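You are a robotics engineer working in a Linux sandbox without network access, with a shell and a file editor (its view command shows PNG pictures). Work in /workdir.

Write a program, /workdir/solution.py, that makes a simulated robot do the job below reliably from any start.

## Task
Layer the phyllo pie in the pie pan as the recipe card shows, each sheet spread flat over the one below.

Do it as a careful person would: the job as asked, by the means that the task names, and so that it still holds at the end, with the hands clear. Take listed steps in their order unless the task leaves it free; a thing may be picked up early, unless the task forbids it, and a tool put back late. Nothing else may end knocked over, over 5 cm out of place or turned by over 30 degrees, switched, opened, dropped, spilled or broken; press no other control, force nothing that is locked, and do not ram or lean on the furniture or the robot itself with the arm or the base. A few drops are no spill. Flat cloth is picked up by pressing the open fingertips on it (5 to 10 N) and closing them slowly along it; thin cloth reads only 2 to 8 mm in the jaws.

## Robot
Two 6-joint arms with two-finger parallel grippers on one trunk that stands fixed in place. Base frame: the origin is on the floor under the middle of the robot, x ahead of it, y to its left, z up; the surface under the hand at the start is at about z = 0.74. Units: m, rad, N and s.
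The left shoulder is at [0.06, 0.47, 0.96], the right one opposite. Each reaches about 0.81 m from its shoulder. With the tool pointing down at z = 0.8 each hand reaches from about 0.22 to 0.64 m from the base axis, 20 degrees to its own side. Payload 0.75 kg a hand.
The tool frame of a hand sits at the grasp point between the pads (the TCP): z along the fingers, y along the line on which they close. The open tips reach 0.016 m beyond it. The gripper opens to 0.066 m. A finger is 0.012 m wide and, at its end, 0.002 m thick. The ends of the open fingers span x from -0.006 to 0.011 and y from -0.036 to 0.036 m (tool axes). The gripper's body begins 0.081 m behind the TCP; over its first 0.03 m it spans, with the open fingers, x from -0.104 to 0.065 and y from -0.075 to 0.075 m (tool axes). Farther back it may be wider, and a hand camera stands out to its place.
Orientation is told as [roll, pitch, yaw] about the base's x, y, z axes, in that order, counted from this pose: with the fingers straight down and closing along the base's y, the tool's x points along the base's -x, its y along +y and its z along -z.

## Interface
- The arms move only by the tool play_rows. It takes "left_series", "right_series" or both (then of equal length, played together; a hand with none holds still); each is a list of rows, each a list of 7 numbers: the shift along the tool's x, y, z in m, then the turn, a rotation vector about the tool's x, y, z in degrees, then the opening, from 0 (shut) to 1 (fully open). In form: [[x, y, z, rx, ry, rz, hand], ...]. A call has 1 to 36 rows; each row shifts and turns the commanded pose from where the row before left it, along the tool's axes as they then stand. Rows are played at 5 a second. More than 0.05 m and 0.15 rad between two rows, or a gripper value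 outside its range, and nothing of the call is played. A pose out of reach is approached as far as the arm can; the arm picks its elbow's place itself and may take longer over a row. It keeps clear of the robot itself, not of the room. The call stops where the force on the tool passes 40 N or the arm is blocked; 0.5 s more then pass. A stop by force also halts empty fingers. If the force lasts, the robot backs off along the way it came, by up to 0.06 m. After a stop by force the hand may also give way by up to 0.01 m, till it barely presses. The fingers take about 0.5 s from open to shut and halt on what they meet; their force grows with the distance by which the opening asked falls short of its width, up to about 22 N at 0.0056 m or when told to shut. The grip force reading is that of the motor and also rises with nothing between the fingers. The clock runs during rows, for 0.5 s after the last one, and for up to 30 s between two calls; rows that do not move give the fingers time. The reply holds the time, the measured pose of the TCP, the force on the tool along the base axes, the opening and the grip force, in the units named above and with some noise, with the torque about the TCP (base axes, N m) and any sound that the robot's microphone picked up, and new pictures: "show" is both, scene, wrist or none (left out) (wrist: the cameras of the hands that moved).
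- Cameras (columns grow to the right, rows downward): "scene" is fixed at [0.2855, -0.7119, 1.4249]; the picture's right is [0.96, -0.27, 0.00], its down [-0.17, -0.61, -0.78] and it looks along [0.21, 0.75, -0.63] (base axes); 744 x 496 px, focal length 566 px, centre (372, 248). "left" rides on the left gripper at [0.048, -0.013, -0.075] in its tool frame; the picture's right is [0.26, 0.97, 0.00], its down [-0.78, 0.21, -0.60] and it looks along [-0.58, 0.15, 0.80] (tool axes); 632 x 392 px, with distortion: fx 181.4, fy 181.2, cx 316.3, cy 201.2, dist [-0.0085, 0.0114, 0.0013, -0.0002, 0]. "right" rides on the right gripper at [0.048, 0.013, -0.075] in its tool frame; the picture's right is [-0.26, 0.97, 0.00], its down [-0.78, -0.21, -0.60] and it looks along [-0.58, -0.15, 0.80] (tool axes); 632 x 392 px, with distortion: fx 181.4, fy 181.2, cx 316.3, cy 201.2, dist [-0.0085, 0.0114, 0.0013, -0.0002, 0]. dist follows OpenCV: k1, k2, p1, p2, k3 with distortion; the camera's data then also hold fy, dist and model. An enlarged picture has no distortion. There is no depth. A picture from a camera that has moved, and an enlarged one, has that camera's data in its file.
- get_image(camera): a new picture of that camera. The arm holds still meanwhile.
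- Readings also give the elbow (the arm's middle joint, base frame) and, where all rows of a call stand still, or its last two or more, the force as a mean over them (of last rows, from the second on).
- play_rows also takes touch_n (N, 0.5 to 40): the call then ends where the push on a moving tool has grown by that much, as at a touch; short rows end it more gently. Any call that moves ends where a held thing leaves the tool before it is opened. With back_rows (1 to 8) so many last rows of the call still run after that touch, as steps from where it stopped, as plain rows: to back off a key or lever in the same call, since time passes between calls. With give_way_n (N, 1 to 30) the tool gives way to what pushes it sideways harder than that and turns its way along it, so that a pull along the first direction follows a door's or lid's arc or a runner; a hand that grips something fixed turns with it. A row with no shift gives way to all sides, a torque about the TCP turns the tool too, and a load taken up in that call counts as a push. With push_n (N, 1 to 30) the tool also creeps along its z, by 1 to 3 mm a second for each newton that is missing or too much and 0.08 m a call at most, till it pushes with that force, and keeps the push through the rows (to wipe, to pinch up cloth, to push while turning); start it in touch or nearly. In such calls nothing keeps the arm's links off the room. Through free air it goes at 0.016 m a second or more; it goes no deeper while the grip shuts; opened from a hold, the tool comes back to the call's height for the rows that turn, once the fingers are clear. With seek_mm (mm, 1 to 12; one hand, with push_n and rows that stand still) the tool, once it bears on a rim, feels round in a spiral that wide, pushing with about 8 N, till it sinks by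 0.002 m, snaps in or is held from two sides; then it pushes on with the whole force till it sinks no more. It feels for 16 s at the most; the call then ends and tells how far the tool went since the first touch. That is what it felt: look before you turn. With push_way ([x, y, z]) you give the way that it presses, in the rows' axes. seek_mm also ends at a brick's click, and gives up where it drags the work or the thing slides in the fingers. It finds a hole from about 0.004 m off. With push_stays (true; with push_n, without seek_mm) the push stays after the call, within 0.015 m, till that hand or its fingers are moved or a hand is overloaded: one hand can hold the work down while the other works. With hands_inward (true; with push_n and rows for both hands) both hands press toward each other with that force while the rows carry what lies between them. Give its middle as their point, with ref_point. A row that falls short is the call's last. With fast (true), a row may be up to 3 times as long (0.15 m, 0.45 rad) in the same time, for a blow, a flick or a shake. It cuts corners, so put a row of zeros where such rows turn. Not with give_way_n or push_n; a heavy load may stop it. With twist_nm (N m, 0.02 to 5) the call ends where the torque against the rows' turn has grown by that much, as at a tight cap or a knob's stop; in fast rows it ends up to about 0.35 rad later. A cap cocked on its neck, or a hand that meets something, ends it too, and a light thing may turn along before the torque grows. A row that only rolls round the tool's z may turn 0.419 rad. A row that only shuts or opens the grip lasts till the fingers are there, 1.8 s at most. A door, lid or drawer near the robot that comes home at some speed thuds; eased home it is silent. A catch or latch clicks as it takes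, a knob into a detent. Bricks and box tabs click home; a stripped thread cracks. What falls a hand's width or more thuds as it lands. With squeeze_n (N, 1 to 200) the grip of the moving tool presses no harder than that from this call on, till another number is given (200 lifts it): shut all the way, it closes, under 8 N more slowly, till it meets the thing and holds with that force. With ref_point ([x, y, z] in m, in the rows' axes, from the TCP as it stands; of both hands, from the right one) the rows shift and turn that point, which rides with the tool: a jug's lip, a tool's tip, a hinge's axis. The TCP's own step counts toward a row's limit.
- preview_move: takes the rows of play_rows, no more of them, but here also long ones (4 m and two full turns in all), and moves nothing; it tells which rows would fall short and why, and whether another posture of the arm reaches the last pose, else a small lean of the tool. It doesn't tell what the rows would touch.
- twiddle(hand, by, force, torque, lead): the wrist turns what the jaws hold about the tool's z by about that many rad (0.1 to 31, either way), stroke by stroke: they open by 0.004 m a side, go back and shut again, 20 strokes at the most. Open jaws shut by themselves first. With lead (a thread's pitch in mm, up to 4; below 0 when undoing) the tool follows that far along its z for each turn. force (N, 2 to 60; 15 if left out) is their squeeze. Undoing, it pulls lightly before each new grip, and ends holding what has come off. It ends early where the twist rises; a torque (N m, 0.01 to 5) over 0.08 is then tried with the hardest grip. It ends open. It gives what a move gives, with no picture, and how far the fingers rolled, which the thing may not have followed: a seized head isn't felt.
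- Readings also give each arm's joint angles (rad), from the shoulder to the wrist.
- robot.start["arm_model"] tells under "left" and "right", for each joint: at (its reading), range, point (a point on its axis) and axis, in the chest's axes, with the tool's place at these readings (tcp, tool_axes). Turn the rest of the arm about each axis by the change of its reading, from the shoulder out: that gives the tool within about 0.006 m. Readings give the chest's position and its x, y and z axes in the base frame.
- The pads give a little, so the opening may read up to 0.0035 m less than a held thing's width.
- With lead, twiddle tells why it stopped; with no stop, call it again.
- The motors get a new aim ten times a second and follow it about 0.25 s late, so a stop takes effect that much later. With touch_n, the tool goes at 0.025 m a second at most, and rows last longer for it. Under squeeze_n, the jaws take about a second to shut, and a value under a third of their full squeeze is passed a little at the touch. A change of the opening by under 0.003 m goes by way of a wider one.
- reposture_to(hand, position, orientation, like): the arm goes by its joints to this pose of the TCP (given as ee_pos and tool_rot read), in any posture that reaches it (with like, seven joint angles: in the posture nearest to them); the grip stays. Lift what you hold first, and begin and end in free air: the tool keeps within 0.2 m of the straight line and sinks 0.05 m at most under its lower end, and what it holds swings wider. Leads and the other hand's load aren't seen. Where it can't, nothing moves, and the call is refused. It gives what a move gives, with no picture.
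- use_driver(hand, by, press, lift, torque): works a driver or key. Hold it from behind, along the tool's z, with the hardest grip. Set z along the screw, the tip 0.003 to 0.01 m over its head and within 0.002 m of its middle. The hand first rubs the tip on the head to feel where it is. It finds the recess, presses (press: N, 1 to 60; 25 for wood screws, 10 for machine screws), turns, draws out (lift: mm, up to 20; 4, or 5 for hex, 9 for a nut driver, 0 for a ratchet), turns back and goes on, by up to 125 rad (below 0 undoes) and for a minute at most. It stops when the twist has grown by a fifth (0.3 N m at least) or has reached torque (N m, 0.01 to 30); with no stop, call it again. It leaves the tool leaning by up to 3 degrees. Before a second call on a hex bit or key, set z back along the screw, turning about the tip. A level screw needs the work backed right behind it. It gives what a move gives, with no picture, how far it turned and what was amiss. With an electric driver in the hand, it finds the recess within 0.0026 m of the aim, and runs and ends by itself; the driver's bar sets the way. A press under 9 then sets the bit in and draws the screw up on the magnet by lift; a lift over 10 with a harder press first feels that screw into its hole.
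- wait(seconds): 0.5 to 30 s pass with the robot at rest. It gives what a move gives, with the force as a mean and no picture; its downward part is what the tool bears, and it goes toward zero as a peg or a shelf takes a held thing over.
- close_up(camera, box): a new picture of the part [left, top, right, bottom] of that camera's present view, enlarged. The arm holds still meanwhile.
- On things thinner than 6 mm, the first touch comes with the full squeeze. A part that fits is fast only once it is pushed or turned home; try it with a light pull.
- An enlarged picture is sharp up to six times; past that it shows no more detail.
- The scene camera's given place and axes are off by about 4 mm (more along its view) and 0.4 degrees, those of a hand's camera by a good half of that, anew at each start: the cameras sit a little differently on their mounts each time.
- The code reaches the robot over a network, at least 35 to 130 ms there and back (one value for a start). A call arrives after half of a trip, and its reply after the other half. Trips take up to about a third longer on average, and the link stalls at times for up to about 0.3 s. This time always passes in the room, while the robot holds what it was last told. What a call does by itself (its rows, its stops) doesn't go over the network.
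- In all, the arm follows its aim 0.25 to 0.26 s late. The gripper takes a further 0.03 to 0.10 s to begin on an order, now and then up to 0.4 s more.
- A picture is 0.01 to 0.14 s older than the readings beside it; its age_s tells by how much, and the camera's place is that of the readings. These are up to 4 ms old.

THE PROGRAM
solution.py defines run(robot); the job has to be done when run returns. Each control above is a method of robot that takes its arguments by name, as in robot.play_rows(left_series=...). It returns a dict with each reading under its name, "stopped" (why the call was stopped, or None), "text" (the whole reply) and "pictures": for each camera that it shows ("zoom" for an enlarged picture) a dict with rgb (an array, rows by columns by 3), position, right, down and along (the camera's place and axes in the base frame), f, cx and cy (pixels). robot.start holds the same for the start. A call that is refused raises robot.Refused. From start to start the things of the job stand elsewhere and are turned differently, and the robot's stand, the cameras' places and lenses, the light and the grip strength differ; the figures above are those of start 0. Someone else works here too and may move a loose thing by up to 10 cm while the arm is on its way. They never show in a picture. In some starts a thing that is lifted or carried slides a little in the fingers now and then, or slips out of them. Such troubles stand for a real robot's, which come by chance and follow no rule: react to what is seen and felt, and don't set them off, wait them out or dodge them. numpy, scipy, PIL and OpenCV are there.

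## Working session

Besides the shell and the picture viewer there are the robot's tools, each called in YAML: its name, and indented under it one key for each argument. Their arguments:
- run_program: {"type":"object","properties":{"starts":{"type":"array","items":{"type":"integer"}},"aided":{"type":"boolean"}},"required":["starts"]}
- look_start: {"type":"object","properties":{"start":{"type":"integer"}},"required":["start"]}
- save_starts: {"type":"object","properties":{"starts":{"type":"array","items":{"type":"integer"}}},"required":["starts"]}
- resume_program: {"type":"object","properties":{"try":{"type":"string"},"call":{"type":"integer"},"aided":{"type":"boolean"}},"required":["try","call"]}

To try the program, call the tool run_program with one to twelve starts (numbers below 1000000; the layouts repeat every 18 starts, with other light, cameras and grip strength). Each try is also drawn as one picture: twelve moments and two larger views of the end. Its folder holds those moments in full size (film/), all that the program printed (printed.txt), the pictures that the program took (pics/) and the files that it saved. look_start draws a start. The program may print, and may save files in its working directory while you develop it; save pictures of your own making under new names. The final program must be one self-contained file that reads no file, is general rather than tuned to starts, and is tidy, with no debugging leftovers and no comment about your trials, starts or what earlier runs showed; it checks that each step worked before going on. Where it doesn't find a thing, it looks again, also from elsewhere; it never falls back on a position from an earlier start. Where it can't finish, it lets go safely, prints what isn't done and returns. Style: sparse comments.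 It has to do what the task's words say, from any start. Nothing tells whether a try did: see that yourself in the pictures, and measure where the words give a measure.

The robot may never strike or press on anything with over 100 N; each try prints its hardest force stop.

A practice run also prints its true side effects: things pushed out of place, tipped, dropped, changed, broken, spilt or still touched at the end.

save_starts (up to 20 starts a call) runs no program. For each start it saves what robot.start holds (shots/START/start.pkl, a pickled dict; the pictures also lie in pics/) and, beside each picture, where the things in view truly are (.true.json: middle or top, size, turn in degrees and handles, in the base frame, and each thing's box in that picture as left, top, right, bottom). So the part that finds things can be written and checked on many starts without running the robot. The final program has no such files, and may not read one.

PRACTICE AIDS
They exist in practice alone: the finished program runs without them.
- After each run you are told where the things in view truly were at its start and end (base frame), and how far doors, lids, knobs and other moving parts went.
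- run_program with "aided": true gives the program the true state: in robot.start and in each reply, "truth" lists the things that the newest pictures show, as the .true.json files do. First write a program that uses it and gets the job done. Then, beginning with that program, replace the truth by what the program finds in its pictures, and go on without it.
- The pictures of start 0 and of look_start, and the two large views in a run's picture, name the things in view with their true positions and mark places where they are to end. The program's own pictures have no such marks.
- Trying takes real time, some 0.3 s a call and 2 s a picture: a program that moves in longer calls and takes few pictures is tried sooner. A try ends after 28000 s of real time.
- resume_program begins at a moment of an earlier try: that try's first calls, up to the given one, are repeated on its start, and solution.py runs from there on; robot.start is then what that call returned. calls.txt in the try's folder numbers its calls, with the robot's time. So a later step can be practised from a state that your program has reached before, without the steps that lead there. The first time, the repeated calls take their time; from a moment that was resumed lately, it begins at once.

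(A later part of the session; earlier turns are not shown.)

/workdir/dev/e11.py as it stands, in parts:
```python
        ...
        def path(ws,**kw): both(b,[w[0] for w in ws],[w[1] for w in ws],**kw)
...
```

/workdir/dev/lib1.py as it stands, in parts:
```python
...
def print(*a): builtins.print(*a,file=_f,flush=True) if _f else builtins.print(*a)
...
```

View /workdir/runs/080_start254/film.png

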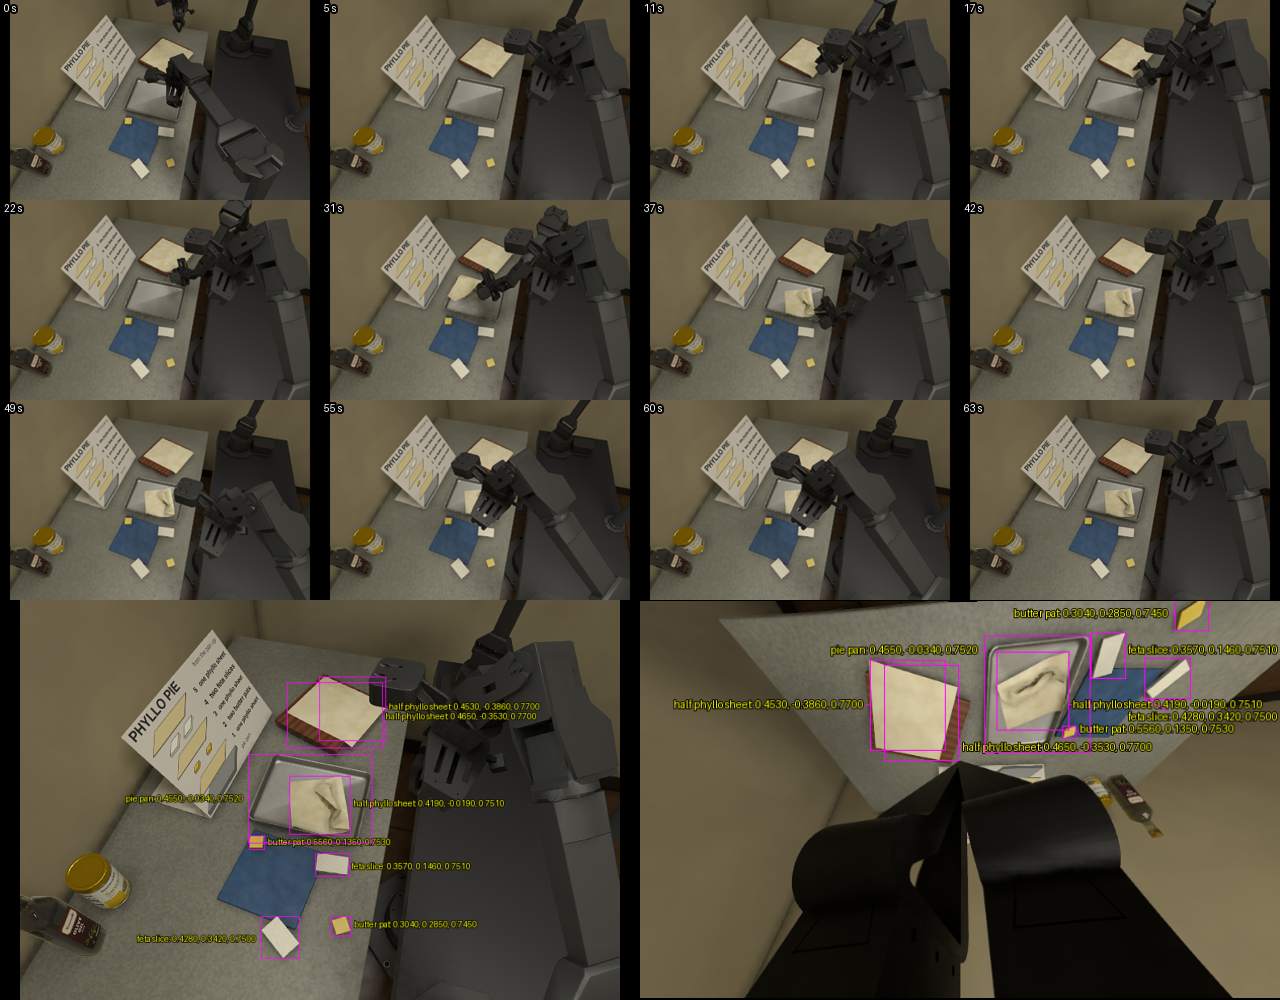

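View /workdir/runs/080_start303/film.png

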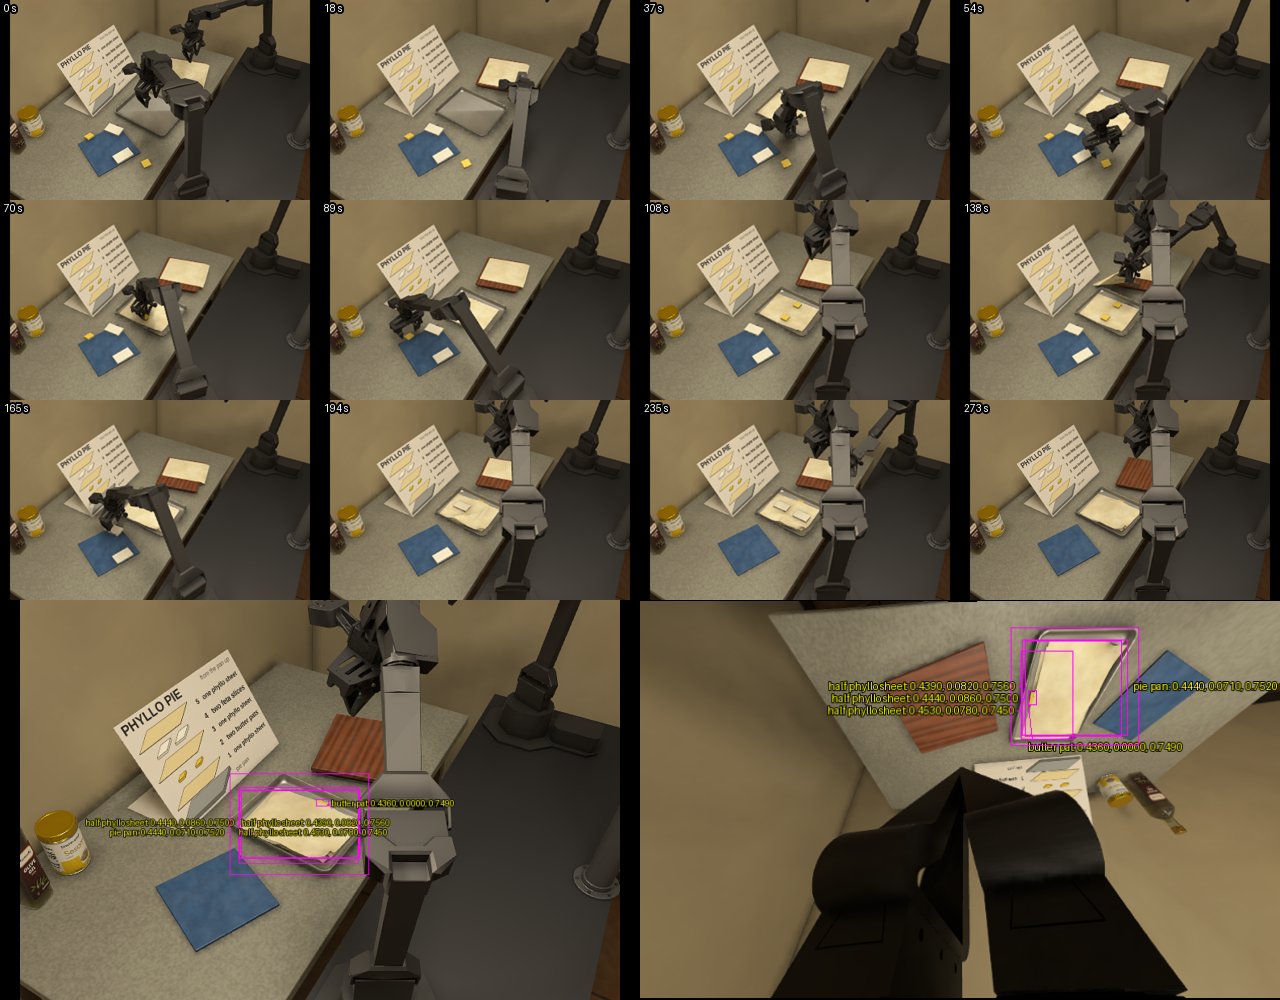

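View /workdir/runs/080_start294/film.png

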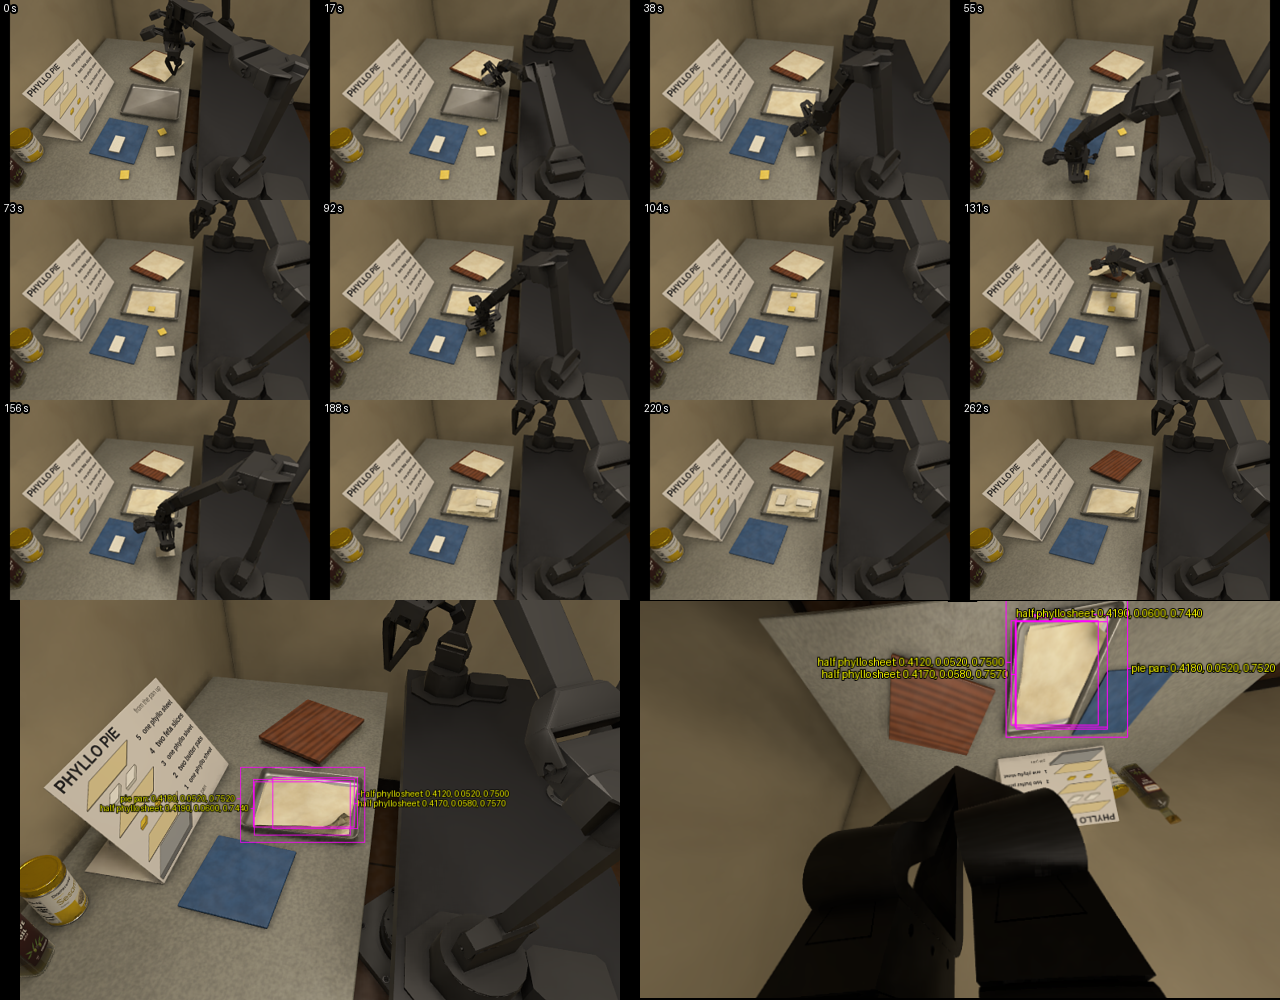

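View /workdir/dev/layers080.png

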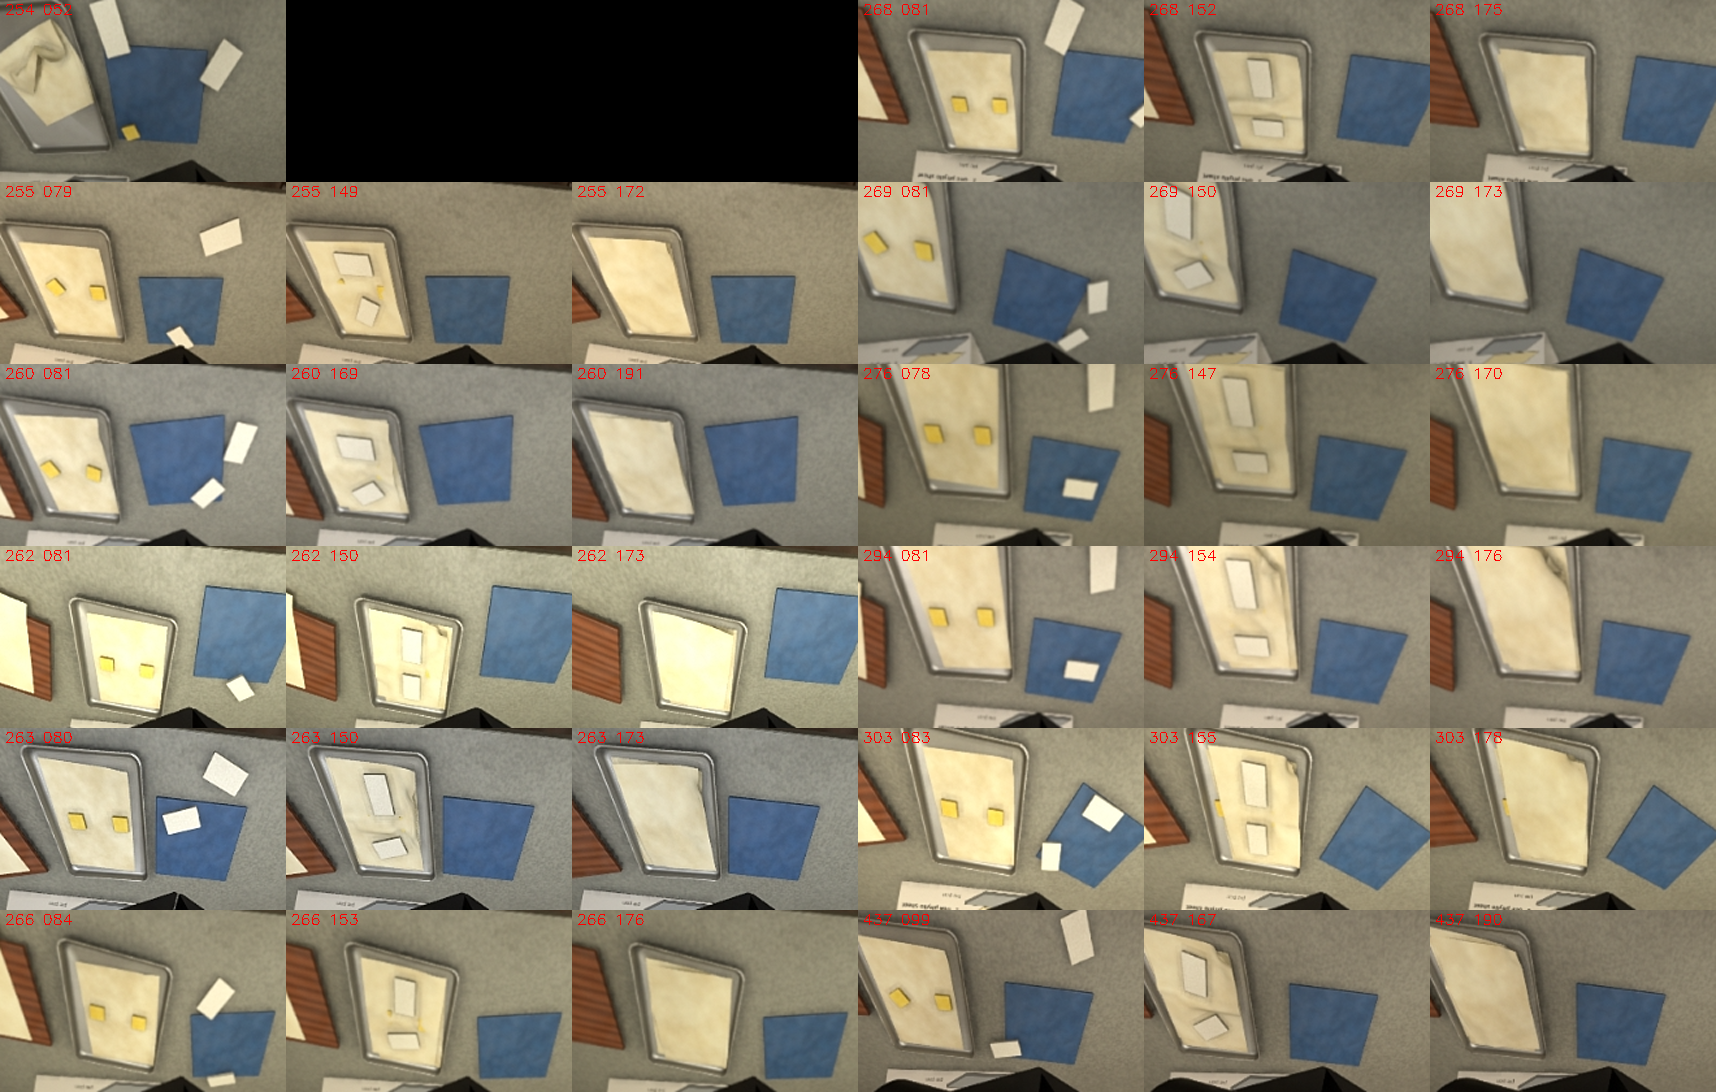

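```bash
cd /workdir && ls runs/080_start303/pics | grep png | tr '\n' ' '; ls runs/080_start303/film; cat dev/layers074.py; sed -n 1,60p solution.py; grep -n "^def \|^class \|    def " solution.py
```

```text
000_left.png 000_right.png 000_scene.png 006_left.png 007_right.png 011_left.png 013_left.png 020_right.png 032_left.png 033_right.png 034_left.png 035_right.png 040_left.png 042_left.png 058_left.png 059_right.png 063_left.png 065_left.png 081_left.png 082_right.png 083_left.png 084_right.png 088_right.png 090_right.png 096_left.png 108_left.png 109_right.png 110_left.png 111_right.png 114_left.png 117_left.png 132_left.png 133_right.png 137_left.png 139_left.png 153_left.png 154_right.png 155_left.png 156_right.png 160_right.png 162_right.png 168_left.png 178_left.png 179_right.png 00_0s.png
01_18s.png
02_37s.png
03_54s.png
04_70s.png
05_89s.png
06_108s.png
07_138s.png
08_165s.png
09_194s.png
10_235s.png
11_273s.png
import glob,re,cv2,numpy as np,os,sys
run=sys.argv[1]
rows=[]
for d in sorted(glob.glob('runs/%s_start*'%run)):
    s=d.split('start')[1]
    calls=[l.split()[3] for l in open(d+'/calls.txt')]
    pics=sorted(p for p in glob.glob(d+'/pics/*.png') if not os.path.basename(p).startswith('000'))
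    pat=''.join({'reposture_to':'J','play_rows':'p','get_image':'i'}[c] for c in calls)
    starts=[m.start() for m in re.finditer(r'Jpipip{3,5}ip',pat)]
    sel=[]
    for st in starts[1:]+[len(pat)]:
        n=pat[:st].count('i')
        sel.append([p for p in pics[:n] if 'left' in p][-1])
    ims=[]
    for p in sel[-3:]:
        im=cv2.imread(p)[35:175,180:400]
        im=cv2.resize(im,(286,182),interpolation=cv2.INTER_CUBIC)
        cv2.putText(im,'%s %s'%(s,os.path.basename(p)[:3]),(4,14),0,0.5,(0,0,255),1)
        ims.append(im)
    while len(ims)<3: ims.append(np.zeros_like(ims[0]))
    rows.append(np.hstack(ims))
while len(rows)%2: rows.append(np.zeros_like(rows[0]))
h=len(rows)//2
cv2.imwrite('dev/layers%s.png'%run,np.hstack([np.vstack(rows[:h]),np.vstack(rows[h:])]))
"""Layers the phyllo pie: each sheet is taken by a corner and drawn into the pan."""
from collections import namedtuple
from contextlib import suppress
from functools import partial
from itertools import permutations, product

import cv2
import numpy as np
from scipy.interpolate import PchipInterpolator
from scipy.linalg import block_diag
from scipy.ndimage import gaussian_filter1d, maximum_filter, maximum_filter1d, minimum_filter1d
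from scipy.spatial.transform import Rotation

rad, norm = np.radians, np.linalg.norm
UP = np.array([0., 0., 1.])
POINT_DOWN = np.diag([-1., 1., -1.])

TABLE, RIM, PAN_FLOOR, BOARD_TOP = 0.74, 0.764, 0.744, 0.77
PAN, BOARD, SHEET = (0.29, 0.225), (0.23, 0.27), (0.242, 0.178)
SIZES = {'pan': (0.284, 0.219, RIM - TABLE), 'board': (*BOARD, 0.015), 'sheet': (*SHEET, 0.001),
         'mat': (0.2, 0.2, 0.008), 'butter': (0.034, 0.034, 0.010), 'feta': (0.078, 0.046, 0.011)}
RECIPE = ('sheet', 'butter', 'sheet', 'feta', 'sheet')

SHOULDER = {'left': np.array([0.06, 0.47, 0.96]), 'right': np.array([0.06, -0.47, 0.96])}
SIDE, OTHER = {'left': 1, 'right': -1}, {'left': 'right', 'right': 'left'}
UPPER_ARM, FOREARM, WRIST, ELBOW_SET = 0.3059, 0.300, 0.1997, 0.197
OFFSET_DOUBT = np.r_[rad((1.5, 1.2, 1.2, 3, 2, 2)), 0.003, 0.003, 0.003]
JAW, TIP = 0.066, 0.016
STAND_FRONT, STAND_TOP = 0.172, 0.83


# ---------------------------------------------------------------- geometry

def turn(vector):
    return Rotation.from_rotvec(vector).as_matrix()


def turn_of(R):
    return Rotation.from_matrix(R).as_rotvec()


def yawed(angle):
    return turn(angle * UP)


def unit(v):
    return v / norm(v, axis=-1, keepdims=True)


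def dot(a, b):
    return (a * b).sum(-1)


def wrap(angle, period=2 * np.pi):
    return (angle + period / 2) % period - period / 2


def pointing(azimuth, pitch=0.):
    azimuth, pitch = np.broadcast_arrays(azimuth, pitch)
    return np.stack([np.cos(pitch) * np.cos(azimuth), np.cos(pitch) * np.sin(azimuth), -np.sin(pitch)], -1)
34:def turn(vector):
38:def turn_of(R):
42:def yawed(angle):
46:def unit(v):
50:def dot(a, b):
54:def wrap(angle, period=2 * np.pi):
58:def pointing(azimuth, pitch=0.):
63:def bearing(v):
67:def frame(z, y):
73:def facing(azimuth, pitch):
78:def place(pose, points, z=0.):
86:def local(pose, points):
90:def within(pose, size, points, margin=0.):
95:def joints(side, p, R):
109:def strain(side, p, R):
118:def levers(side, p, R):
129:def reachable(side, p, R, limit=0.598):
136:def shell(*spans):
146:def hand_points(width):
154:class Unknown:
157:    def __init__(self, guess, spread):
162:class Arm:
165:    def __init__(self, robot, side):
175:    def width(self):
179:    def borne(self):
182:    def reading(self):
186:    def rest_at(self, p):
190:    def error(self, p, R):
193:    def truly(self, pose):
197:    def as_read(self, p, R):
204:    def pose(self):
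207:    def true_goal(self):
210:    def resync(self):
214:    def aim(self, p, R, before, lift):
227:    def rows(self, path, step, swing):
248:    def play(self, rows, **options):
251:    def move(self, path, step=0.025, swing=0.11, learn=0., **options):
268:    def grip(self, opening, rows=3, **options):
272:    def jump(self, p, R):
297:def sample(image, uv):
303:def ramp(value, low, high):
307:def hues(rgb):
313:def gold(rgb):
317:def likeness(kind, rgb):
330:class View(Unknown):
333:    def __init__(self, picture, arm):
350:    def eye(self):
355:    def project(self, points):
366:    def colours(self, uv, white=None):
373:    def look_at(self, points, white=None):
378:class Shape(Unknown):
381:    def __init__(self, kind, pose, on=None):
388:    def pose(self):
391:    def outline(self, spacing=0.005):
402:    def underside(self, P):
419:    def top(self, P):
424:    def corners(self):
427:    def beyond(self, P):
430:    def rim(self, eye):
442:def wall_shows(P, outward, eye):
446:def edge_strength(shape, rgb):
457:def match(view, shape, covers, reach):
487:class Belief:
490:    def __init__(self):
493:    def fit(self, views, shapes, reaches):
503:        def misses(view, shape, points, across, target, *_):
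530:    def settle(self, good):
540:def square(half, cell):
545:def mean_over(image, size, cell):
550:def patch_score(views, kind, P, cell):
566:def outline_score(views, kind, P, cell, on_dough=False):
593:def search(score_of, views, kind, z, centre, distance, cell, yaws, avoid=()):
612:def fan(middle, half, step):
616:def well_supported(supports, pan):
621:def find_pan(views, boards, known=None):
629:def has_shifted(pan, before, after):
639:def find_room(belief, views):
654:def find_top_sheet(view, board):
666:def swivel(view, sheet):
678:def filling_near(view, item, distance):
686:def find_fillings(view, kind, mat, avoid):
697:def stands_out(views, kind, pose, pan):
699:    def seen_hues(centre, points):
708:def fillings_at_pan(views, kind, pan):
716:def filled(views, pan, level):
735:def overlap(p, R, width, pan, board, outside, inside, room=0.02):
747:def span(length, height, friction=0.45):
754:def drag_path(sheet, held, pan, level):
777:def at_tip(tip, R, width=0., flip=1):
782:def scoop_path(sheet, z):
792:def cheapest(side, steps):
807:def heading(R, flip):
813:def headed(z, azimuth, flip):
819:def plan_sheet(side, flip, sheet, board, pan, level, keep=None, gripped=None):
823:    def directions(skews, pitches):
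826:    def scooping():
834:    def holding(i, angle):
869:def retreat(R):
874:def best_plan(*layout):
876:    def rank(plan):
884:def wrings(plan):
889:def above(point, azimuth, pitch, R):
894:def best_grip(item, others, pan, board, goal, keep=None):
933:class Trouble(Exception):
937:class Cook:
938:    def __init__(self, robot):
943:    def look(self, side):
946:    def go(self, side, pose):
955:    def withdraw(self, outlook=OUTLOOKS[0]):
963:    def take_in(self):
974:    def survey(self, wanted, find, first=0):
984:    def close_look(self, view, things, reaches, support=0.5):
993:    def give_up(self):
1003:    def top_sheet(self):
1009:    def scoop(self, sheet):
1013:        def poses(height=0.):
1017:        def replanned(gripped=None):
1044:    def let_go(self, arm):
1053:    def drag(self, plan):
1062:    def lies_spread(self, below, taken):
1068:    def add_sheet(self, below):
1081:    def loose_fillings(self, kind):
1088:    def slot(self, offset):
1091:    def is_inside(self, filling, margin=-0.002):
1094:    def spot(self, view, fillings, reaches):
1096:        def shapes(pose):
1099:        def support(pose):
1107:    def grip_for(self, item, others, offset, keep=None):
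1110:    def pick(self, item, others, offset, misses):
1139:    def put(self, item, grip):
1149:    def take_stock(self, kind, unserved, margin):
1163:    def add_fillings(self, kind):
1185:def raised(pose, height):
1189:def holds_sheet(arm, least=0.0004):
1193:def holds(arm, item):
1197:def run(robot):
```

```bash
cd /workdir && sed -n 725,888p solution.py && sed -n 1000,1092p solution.py && sed -n 1145,1210p solution.py
```

```text
CORNER = np.array([-SHEET[0] / 2, SHEET[1] / 2])
GRIP_Z, BITE, ENTRY = 0.782, 0.019, 0.025
ASKEW = -np.arctan2(SHEET[1], SHEET[0])
DRAG_HEIGHT, DROP_HEIGHT, LAST_PULL, OVERSHOOT = 0.12, 0.026, 0.05, 0.02
VIA, SWEEP, BOW = (0.03, -0.1), rad(-22), 0.01
TWIST = rad(5)  # how far a drawn sheet turns ahead of the hand
Plan = namedtuple('Plan', 'cost side flip tips axes')
Grip = namedtuple('Grip', 'cost width take put')


def overlap(p, R, width, pan, board, outside, inside, room=0.02):
    """How deep the hand would stand in the room's things, given the heights in and around the pan."""
    P = p[..., None, :] + hand_points(width) @ np.swapaxes(R, -1, -2)
    floor = np.where(within(pan, PAN, P, 0.006), max(outside, RIM + 0.006), outside)
    floor[within(pan, PAN, P, -0.02)] = inside
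    floor[within(board, BOARD, P, 0.002)] = BOARD_TOP + 0.004
    floor[P[..., 0] < STAND_FRONT + room] = STAND_TOP + 0.035
    card = np.minimum(TABLE + (local(pan, P)[..., 0] - 0.15) / 0.3, 1.03)
    floor = np.where(abs(local(pan, P)[..., 1]) < 0.2, np.maximum(floor, card), floor)
    return (floor - P[..., 2]).max(-1).clip(0, 0.03) / 0.002


def span(length, height, friction=0.45):
    """Ground covered by a strip that is lifted at one end and just begins to slide."""
    lying = np.linspace(length - 1e-3, 1e-3, 80)
    a, free = friction * lying, length - lying
    return np.interp(height, np.hypot(free, a) - a, lying + a * np.arcsinh(free / a))


def drag_path(sheet, held, pan, level):
    """The (fingertip, sheet's yaw, slope) along the way: over the rim corner first, then down along the diagonal.

    The way down bows to the left, so that the hanging near corner does not jam on the pan's right wall."""
    diagonal = -CORNER - held
    length = norm(diagonal)
    start, end = place(sheet, -CORNER, BOARD_TOP), place(pan, -CORNER, level)
    crossing, ahead = place(pan, -CORNER + VIA, RIM), end + LAST_PULL * pointing(pan[2] + ASKEW)
    lag = 0.25 * (sheet[2] - pan[2])
    keys = [(*start, sheet[2], GRIP_Z - BOARD_TOP),
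            (*(start + 0.2 * (crossing - start)), pan[2] + SWEEP, 0.9 * DRAG_HEIGHT),
            (*crossing, pan[2] + SWEEP - lag, DRAG_HEIGHT),
            (*(ahead + OVERSHOOT * pointing(pan[2] + np.pi / 2)), pan[2] - lag, DRAG_HEIGHT),
            (*(end + 0.003 * pointing(pan[2])), pan[2], DROP_HEIGHT)]
    stages = [(place(sheet, held, GRIP_Z), sheet[2], rad(35))]
    for k in range(1, 14):
        *tail, yaw, height = PchipInterpolator((0, 3, 6, 9, 13), keys)(k)
        aside = np.interp(k, (8, 10, 12, 13), (0, BOW, BOW, 0)) * pointing(pan[2] + np.pi / 2)
        tip = tail - span(length, height) * pointing(yaw + bearing(diagonal)) + height * UP + aside
        stages.append((tip, yaw, rad(np.interp(height, (DROP_HEIGHT, 0.13), (33, 55)))))
    return stages


def at_tip(tip, R, width=0., flip=1):
    """The TCP that puts the lower fingertip at tip."""
    return tip - TIP * R[..., 2] - flip * R[..., 1] * width / 2


def scoop_path(sheet, z):
    """The lower fingertip before the overhanging corner, under it, raising it and ready to grip."""
    e, slope = unit(z * (1, 1, 0)), -z[..., 2:]
    x, y = np.moveaxis(e @ yawed(sheet[2]), -1, 0)[:2]
    edge = place(sheet, CORNER + (0.010, -0.010)) - 0.010 * e / np.maximum(x, -y)[..., None]
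    low = np.maximum(0.763 - BITE * slope, TABLE + 0.007) * UP
    under = edge + BITE * np.sqrt(1 - slope ** 2) * e
    return edge - ENTRY * e + low, under + low, under + 0.002 * e + 0.766 * UP, edge + (BITE + 0.003) * e + GRIP_Z * UP


def cheapest(side, steps):
    """The cheapest way through (costs, positions, axes) options, one of each step, with little turning between."""
    wrists, z = [joints(side, p, R)[0][:, 3:] for _, p, R in steps], [R[..., 2] for *_, R in steps]
    total, back = steps[0][0], []
    for i in range(1, len(steps)):
        turning = 2 * ((wrists[i - 1][:, None] - wrists[i]) ** 2).sum(-1) + 20 * (1 - z[i - 1] @ z[i].T)
        ways = total[:, None] + turning * (0.6 if i == 1 else 1)
        back.append(ways.argmin(0))
        total = ways.min(0) + steps[i][0]
    picks = [total.argmin()]
    for b in back[::-1]:
        picks.append(b[picks[-1]])
    return total.min(), [R[k] for (*_, R), k in zip(steps, picks[::-1])]


def heading(R, flip):
    """Where a hand would point if the sheet in its fingers were bent back flat."""
    z, normal = R[..., 2], -flip * R[..., 1]
    return bearing(z - (normal + UP) * z[..., 2:] / (1 + normal[..., 2:]))


def headed(z, azimuth, flip):
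    """Tool axes with this z whose heading is azimuth."""
    mirror = unit(z - pointing(azimuth))
    return frame(z, flip * (UP - 2 * mirror * mirror[..., 2:]))


def plan_sheet(side, flip, sheet, board, pan, level, keep=None, gripped=None):
    """Chooses the hand's orientation all along the way; flip says which finger goes under the sheet.

    The sheet turns with the hand, so the hand has to keep the angle at which it took it."""
    def directions(skews, pitches):
        return pointing(sheet[2] + rad(skews)[:, None], rad(pitches)).reshape(-1, 3)

    def scooping():
        z = directions(range(-98, 15, 4), range(26, 59, 4)) if keep is None else keep[None]
        R, aside = frame(z, -flip * UP), wrap(bearing(z) - sheet[2] + rad(30))
        ps = [at_tip(tip, R, JAW, flip) for tip in scoop_path(sheet, z)[:2]]
        trouble = [3 * strain(side, p, R) + overlap(p, R, JAW, pan, board, TABLE + 0.005, level + 0.004) for p in ps]
        steepness = np.degrees(np.arcsin(-z[:, 2]))
        return 10 * np.maximum(*trouble) + ((steepness - 38) / 10) ** 2 + (aside / rad(30)) ** 2, ps[1], R

    def holding(i, angle):
        (tip, yaw, slope), last = stages[i], i == len(stages) - 1
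        if i == 0:
            R, width = frame(choices, -flip * pointing(yaw + ASKEW, slope - np.pi / 2)), 0.04
        else:
            angle = 0.92 * angle - TWIST
            R, width = headed(choices, yaw + angle, flip), 0.02 * last
        p, normal = at_tip(tip, R, width, flip), -flip * R[..., 1]
        twist, steeper = wrap(bearing(normal) - yaw - ASKEW), np.arccos(normal[:, 2]) - slope
        awry = (np.maximum(twist, -0.6 * twist) / rad(16 if i else 25)) ** 2 + (steeper / rad(30)) ** 2
        cost = 10 * strain(side, p, R) + (wrap(heading(R, flip) - yaw - angle) / rad(2)) ** 2 + weights[i] * awry
        if gripped and i > 6 and not last:
            # An edge that leaves the fingers steeply gets under the hand on the way down and folds over.
            droop = np.arcsin(normal @ pointing(yaw + rad([0, -90])).T)
            cost += ((np.maximum(droop - rad([30, 24]), 0) / rad([5, 8])) ** 2).sum(1)
        cost, p, R = (a[np.argsort(cost)[:50]] for a in (cost, p, R))
        cost += 10 * overlap(p, R, width, pan, board, RIM + 0.004, level + 0.004)
        if last:
            cost += 10 * overlap(p + retreat(R), R, width, pan, board, TABLE, TABLE, 0.008)
        return cost, p, R

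    held = CORNER + (0.018, -0.016) if keep is None else local(sheet, scoop_path(sheet, keep)[-1])[:2]
    stages = drag_path(sheet, held, pan, level)
    weights = np.r_[5, np.ones(len(stages) - 5), 2, 3, 5, 8]
    choices, first = directions(range(-130, 101, 6), (25, 30, 35, 40, 45, 51, 58, 65, 73)), scooping()
    if gripped:
        R, yaw = gripped
        start = [first, (np.zeros(1), at_tip(stages[0][0], R[None]), R[None])]
        ways = [start + [holding(i, heading(R, flip) - yaw) for i in range(1, len(stages))]]
    else:
        ways = ([first] + [holding(i, angle) for i in range(len(stages))] for angle in rad(np.arange(-80, 31, 5)))
    cost, axes = min((cheapest(side, steps) for steps in ways), key=lambda way: way[0])
    return Plan(cost, side, flip, [stage[0] for stage in stages], axes)


def retreat(R):
    """The step that draws the fingers out from under a laid corner."""
    return 0.012 * UP - 0.035 * unit(R[..., 2] * (1, 1, 0))


def best_plan(*layout):
    """The easiest plan; a very steep grip steers the sheet poorly, and a wide swing on the way can fold it."""
    def rank(plan):
        first, last = plan.axes[1][:, 2], plan.axes[-1][:, 2]
        steepness, swing = np.degrees((np.arcsin(-first[2]), abs(wrap(bearing(last) - bearing(first)))))
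        return plan.cost - 3 * plan.flip + 7 * max(steepness - 60, 0) + 3 * max(swing - 30, 0)

    return min((plan_sheet(side, flip, *layout) for side in SIDE for flip in (1, -1)), key=rank)


def wrings(plan):
    """Whether the hand turns so far under the corner that the sheet is bent aside, to spring back when drawn."""
    return abs(wrap(heading(plan.axes[1], plan.flip) - heading(plan.axes[0], plan.flip))) > rad(35)



    # ------------------------------------------------------------ sheets

    def top_sheet(self):
        sheet = find_top_sheet(self.views[1], self.board)
        if sheet:
            self.belief.fit(self.views, [sheet], (6, 4, 3))
            return self.belief.settle(sheet.support > 0.4) and sheet

    def scoop(self, sheet):
        """Slips one finger under the sheet's overhanging corner and shuts.

        Gives the plan if the corner is held and the pan still stands where the plan has it."""
        def poses(height=0.):
            R = plan.axes[0]
            return [(at_tip(tip + height * UP, R, JAW, plan.flip), R) for tip in scoop_path(sheet.pose, R[:, 2])]

        def replanned(gripped=None):
            return plan_sheet(plan.side, plan.flip, sheet.pose, self.board.pose, self.pan.pose, self.level,
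                              plan.axes[0][:, 2], gripped)

        plan = best_plan(sheet.pose, self.board.pose, self.pan.pose, self.level)
        arm = self.arms[plan.side]
        self.go(plan.side, poses(0.11)[0])
        arm.move([(*poses(0.09)[0], 1.), poses(0.07)[0]], step=0.02, squeeze_n=200)
        for height, reaches in ((0.03, (30, 15, 8, 4)), (0., (12, 6, 4))):
            if not self.close_look(self.look(plan.side), [sheet], reaches):
                arm.move([poses(0.11)[0]])
                return None
            plan = replanned()
            arm.move([poses(height)[0]], step=0.015, learn=0.7)
        tip, R = scoop_path(sheet.pose, plan.axes[0][:, 2])[-1], plan.axes[1]
        closing = [(at_tip(tip + 0.003 * UP * (w < 0.6), R, w * JAW, plan.flip), R, w)
                   for w in (0.6, 0.45, 0.3, 0.15, 0.)]
        if arm.move(poses()[1:2], step=0.008, learn=0.7):
            arm.move(poses()[1:] + closing, step=0.008)
            arm.grip(0, 2)
            if holds_sheet(arm, 0.0008) and norm(arm.pose()[0] - closing[-1][0]) < 0.015:
                before, view = next(v for v in self.views if v.arm is not arm), self.look(OTHER[plan.side])
                view.value = before.value
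                if not has_shifted(self.pan, before, view):
                    return replanned((arm.pose()[1], sheet.pose[2] + (0 if wrings(plan) else swivel(view, sheet))))
        self.let_go(arm)

    def let_go(self, arm):
        """Opens a little and draws the fingers out from under the sheet."""
        p, R = arm.true_goal()
        flip, opening = -np.sign(R[2, 1]), max(arm.opening, 0.3)
        tip = p + TIP * R[:, 2] + flip * R[:, 1] * arm.opening * JAW / 2
        steps = [(0, (arm.opening + opening) / 2), (0, opening), (retreat(R), opening)]
        arm.move([(at_tip(tip + step, R, w * JAW, flip), R, w) for step, w in steps], step=0.012)
        arm.move([raised(arm.true_goal(), 0.1)], step=0.015)

    def drag(self, plan):
        arm = self.arms[plan.side]
        path = [(at_tip(tip, R), R) for tip, R in zip(plan.tips[1:], plan.axes[2:])]
        for i in range(0, len(path), 4):
            arm.move(path[i:i + 4], step=0.012, swing=0.07)
            if not holds_sheet(arm):
                break
        self.let_go(arm)

    def lies_spread(self, below, taken):
        """Whether dough fills the pan and hides the filling below, and the sheet taken is gone from the board."""
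        rest = find_top_sheet(self.views[1], self.board)
        return (filled(self.views, self.pan, self.level) > 0.85 and (not rest or rest.pose[1] < taken.pose[1] - 0.015)
                and not (below and any(map(self.is_inside, fillings_at_pan(self.views, below, self.pan)))))

    def add_sheet(self, below):
        for attempt in range(TRIES):
            sheet = self.survey('a sheet on the board', self.top_sheet, attempt)
            plan = self.scoop(sheet)
            if plan:
                self.drag(plan)
                self.survey('the sheet lie spread in the pan', lambda: self.lies_spread(below, sheet))
                self.level += SIZES['sheet'][2]
                return
        raise Trouble('cannot get hold of the sheet')

    # ------------------------------------------------------------ fillings

    def loose_fillings(self, kind):
        found = find_fillings(self.views[0], kind, self.mat, [self.board, self.pan])
        self.belief.fit(self.views[:1], found + [self.mat], (4, 3))
        fillings = [Shape(kind, filling.pose, self.mat) for filling in found if filling.support > 0.55]
        self.belief.settle(False)
        return fillings

    def slot(self, offset):
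        return place(self.pan.pose, offset, self.level)

    def is_inside(self, filling, margin=-0.002):
        return within(self.pan.pose, SHEET, filling.corners(), margin).all()
        arm.grip(min(1., (item.size[1] + 0.012) / JAW))
        arm.move([raised(arm.true_goal(), 0.1)], step=0.015)
        return held

    def take_stock(self, kind, unserved, margin):
        """The free slots in the pan and the fillings to go there; None if the count does not add up."""
        free, items, strays = list(SLOTS[kind]), self.loose_fillings(kind), []
        for filling in fillings_at_pan(self.views, kind, self.pan):
            if free and self.is_inside(filling, margin):
                free.remove(min(free, key=lambda offset: norm(self.slot(offset)[:2] - filling.pose[:2])))
            elif all(norm((filling.pose - item.pose)[:2]) > 0.03 for item in items):
                strays.append(filling)
        items += strays[:max(len(free) - len(items), 0)]
        if len(items) == len(free) or (free == unserved and (items or not free)):
            return free, items[:len(free)]
        if len(items) == len(unserved):  # white on white hardly shows in a bright picture
            return unserved, items

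    def add_fillings(self, kind):
        unserved, misses = list(SLOTS[kind]), 0
        while True:
            margin = -0.002 if misses < 3 else 0.02
            free, items = self.survey(f'all the {kind}', lambda: self.take_stock(kind, unserved, margin), misses)
            if not free:
                self.level += 0.004
                return
            if misses == TRIES:
                raise Trouble(f'cannot bring the {kind} into the pan')
            around = items + (self.loose_fillings('feta') if kind == 'butter' else [])
            beside = {item: [other for other in around if other is not item] for item in items}
            cost = {(item, offset): self.grip_for(item, beside[item], offset).cost for item in items for offset in free}
            pairings = [list(zip(items, order)) for order in permutations(free)]
            item, offset = min(min(pairings, key=lambda pairs: sum(map(cost.get, pairs))), key=cost.get)
            grip = self.pick(item, beside[item], offset, misses)
            served = grip and self.put(item, grip) and offset in unserved
            if served:
                unserved.remove(offset)
            misses += not served


def raised(pose, height):
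    return pose[0] + height * UP, pose[1]


def holds_sheet(arm, least=0.0004):
    return least < arm.width < 0.01


def holds(arm, item):
    return GRIPPED[item.kind][0] < arm.width < GRIPPED[item.kind][1]


def run(robot):
    cook, below = Cook(robot), None
    for done, layer in enumerate(RECIPE):
        try:
            if layer == 'sheet':
                cook.add_sheet(below)
            else:
                cook.add_fillings(layer)
        except (Trouble, robot.Refused) as trouble:
            print(f'Stopped: {trouble}. Not done: {", ".join(RECIPE[done:])}.')
            cook.give_up()
            return
        below = layer
    print('The pie is layered.')
```

```bash
cd /workdir && python3 - <<'E'
import glob,os,re
for d in sorted(glob.glob('runs/0[5-8]*_start*')):
    s=int(d.split('start')[1])
    if s%18 in (2,):
        pics=sorted(os.path.basename(p) for p in glob.glob(d+'/pics/*.png') if not os.path.basename(p).startswith('000'))
        pr=open(d+'/printed.txt').read().strip().splitlines()
        print(d, pics[2:5], pr[-1][:100] if pr else '')
E
ls -t dev/*.py | head -12; cat dev/mk.sh; diff -r src dev/old/src_078; diff -r dev/old/src_078 dev/old/src_074
```

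```text
runs/051_start146 ['010_right.png', '012_right.png', '019_left.png'] The pie is layered.
runs/060_start200 ['010_right.png', '012_right.png', '019_left.png'] The pie is layered.
runs/071_start110 ['011_right.png', '013_right.png', '020_left.png'] The pie is layered.
runs/072_start218 ['011_right.png', '013_right.png', '020_left.png'] Stopped: cannot bring the feta into the pan. Not done: feta, sheet.
runs/073_start218 ['011_right.png', '013_right.png', '020_left.png'] Stopped: cannot bring the feta into the pan. Not done: feta, sheet.
runs/074_start236 ['010_right.png', '012_right.png', '019_left.png'] The pie is layered.
runs/080_start254 ['011_right.png', '013_right.png', '020_left.png'] Stopped: cannot see the sheet lie spread in the pan. Not done: sheet, butter, sheet, feta, sheet.
dev/x3.py
dev/x2.py
dev/p31.py
dev/x1.py
dev/p30.py
dev/sw239.py
dev/layers074.py
dev/abort.py
dev/pattern.py
dev/r3.py
dev/why.py
dev/q17.py
#!/bin/bash
cd /workdir; cat src/a_core.py src/b_see.py src/c_plan.py src/d_main.py > final.py
if [ "$1" = final ]; then cp final.py solution.py; else cat final.py dev/aid.py dev/dbg.py dev/hook.py $@ > solution.py; fi
python -m py_compile solution.py && (python -m pyflakes final.py 2>/dev/null; true)
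diff -r src/c_plan.py dev/old/src_078/c_plan.py
155c155
<     """The easiest plan; a very steep grip steers the sheet poorly, and a wide swing on the way can fold it."""
---
>     """The easiest plan; a very steep grip is avoided, as it steers the sheet poorly."""
157,159c157,158
<         first, last = plan.axes[1][:, 2], plan.axes[-1][:, 2]
<         steepness, swing = np.degrees((np.arcsin(-first[2]), abs(wrap(bearing(last) - bearing(first)))))
<         return plan.cost - 3 * plan.flip + 7 * max(steepness - 60, 0) + 3 * max(swing - 30, 0)
---
>         steepness = np.degrees(np.arcsin(-plan.axes[1][2, 2]))
>         return plan.cost - 3 * plan.flip + 7 * max(steepness - 60, 0)
diff -r dev/old/src_078/c_plan.py dev/old/src_074/c_plan.py
155,165c155,156
<     """The easiest plan; a very steep grip is avoided, as it steers the sheet poorly."""
<     def rank(plan):
<         steepness = np.degrees(np.arcsin(-plan.axes[1][2, 2]))
<         return plan.cost - 3 * plan.flip + 7 * max(steepness - 60, 0)
< 
<     return min((plan_sheet(side, flip, *layout) for side in SIDE for flip in (1, -1)), key=rank)
< 
< 
< def wrings(plan):
<     """Whether the hand turns so far under the corner that the sheet is bent aside, to spring back when drawn."""
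<     return abs(wrap(heading(plan.axes[1], plan.flip) - heading(plan.axes[0], plan.flip))) > rad(35)
---
>     plans = (plan_sheet(side, flip, *layout) for side in SIDE for flip in (1, -1))
>     return min(plans, key=lambda plan: plan.cost - 3 * plan.flip)
diff -r dev/old/src_078/d_main.py dev/old/src_074/d_main.py
122c122
<                     return replanned((arm.pose()[1], sheet.pose[2] + (0 if wrings(plan) else swivel(view, sheet))))
---
>                     return replanned((arm.pose()[1], sheet.pose[2] + swivel(view, sheet)))
```

```bash
cd /workdir && cat dev/p31.py dev/x3.py dev/x2.py; nproc; python3 - <<'E'
import cv2,glob,numpy as np
fs=sorted(glob.glob('runs/080_start254/film/*'))
print(fs)
ims=[cv2.imread(f) for f in fs[4:8]]
print(ims[0].shape)
h,w=ims[0].shape[:2]
ims=[cv2.resize(i[int(.1*h):int(.7*h),int(.3*w):int(.8*w)],None,fx=1.8,fy=1.8,interpolation=cv2.INTER_CUBIC) for i in ims]
cv2.imwrite('dev/f254.png',np.vstack([np.hstack(ims[:2]),np.hstack(ims[2:])]))
E
```

```text
exec(open('/workdir/dev/off.py').read())
dg=np.degrees; rng=np.random.default_rng(int(sys.argv[1]))
T=layout(5); pan,board=tpan(T),tboard(T); S=sorted([tsheet(t) for t in things(T,'sheet') if 'own_corners' in t],key=lambda p:-p[1])
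for i in range(7):
    e=rng.normal(size=3)*(0.006,0.005,0.01)
    P=[plan_sheet(sd,1,S[0]+e,board+e,pan+e*(1,0.5,1),PAN_FLOOR) for sd in SIDE]
    print((e[:2]*1e3).round(),[pinfo(p,S[0][2]) for p in P],flush=True)


RECIPE=('sheet',)
STATE['sw']=99
_bp=best_plan
def best_plan(*a):
    p=_bp(*a); P=[plan_sheet('left',f,*a) for f in (1,-1)]; log('   natural',pinfo(p,a[0][2]),'| left costs %.0f %.0f'%(P[0].cost,P[1].cost))
    return P[int(a[0][0]*1e6)%2]
_run2=run
def run(robot):
    _run2(robot)
    raise RuntimeError('experiment only')


RECIPE=('sheet',)
STATE['sw']=99
_bp=best_plan
def best_plan(*a):
    p=_bp(*a); log('   first plan',pinfo(p,a[0][2])); return p
_ps=plan_sheet
def plan_sheet(*a):
    p=_ps(*a)
    if len(a)>6 and a[7] is None: log('   replan',pinfo(p,a[2][2]),'nearest x %.3f'%min((at_tip(t,R,w,p.flip)+hand_points(w)@R.T)[:,0].min() for t,R,w in ((scoop_path(a[2],p.axes[0][:,2])[0],p.axes[0],JAW),(scoop_path(a[2],p.axes[0][:,2])[1],p.axes[0],JAW),(p.tips[0],p.axes[1],0.04))))
    return p
_run2=run
def run(robot):
    _run2(robot)
    raise RuntimeError('experiment only')
2
['runs/080_start254/film/00_0s.png', 'runs/080_start254/film/01_5s.png', 'runs/080_start254/film/02_11s.png', 'runs/080_start254/film/03_17s.png', 'runs/080_start254/film/04_22s.png', 'runs/080_start254/film/05_31s.png', 'runs/080_start254/film/06_37s.png', 'runs/080_start254/film/07_42s.png', 'runs/080_start254/film/08_49s.png', 'runs/080_start254/film/09_55s.png', 'runs/080_start254/film/10_60s.png', 'runs/080_start254/film/11_63s.png']
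(400, 640, 3)
```

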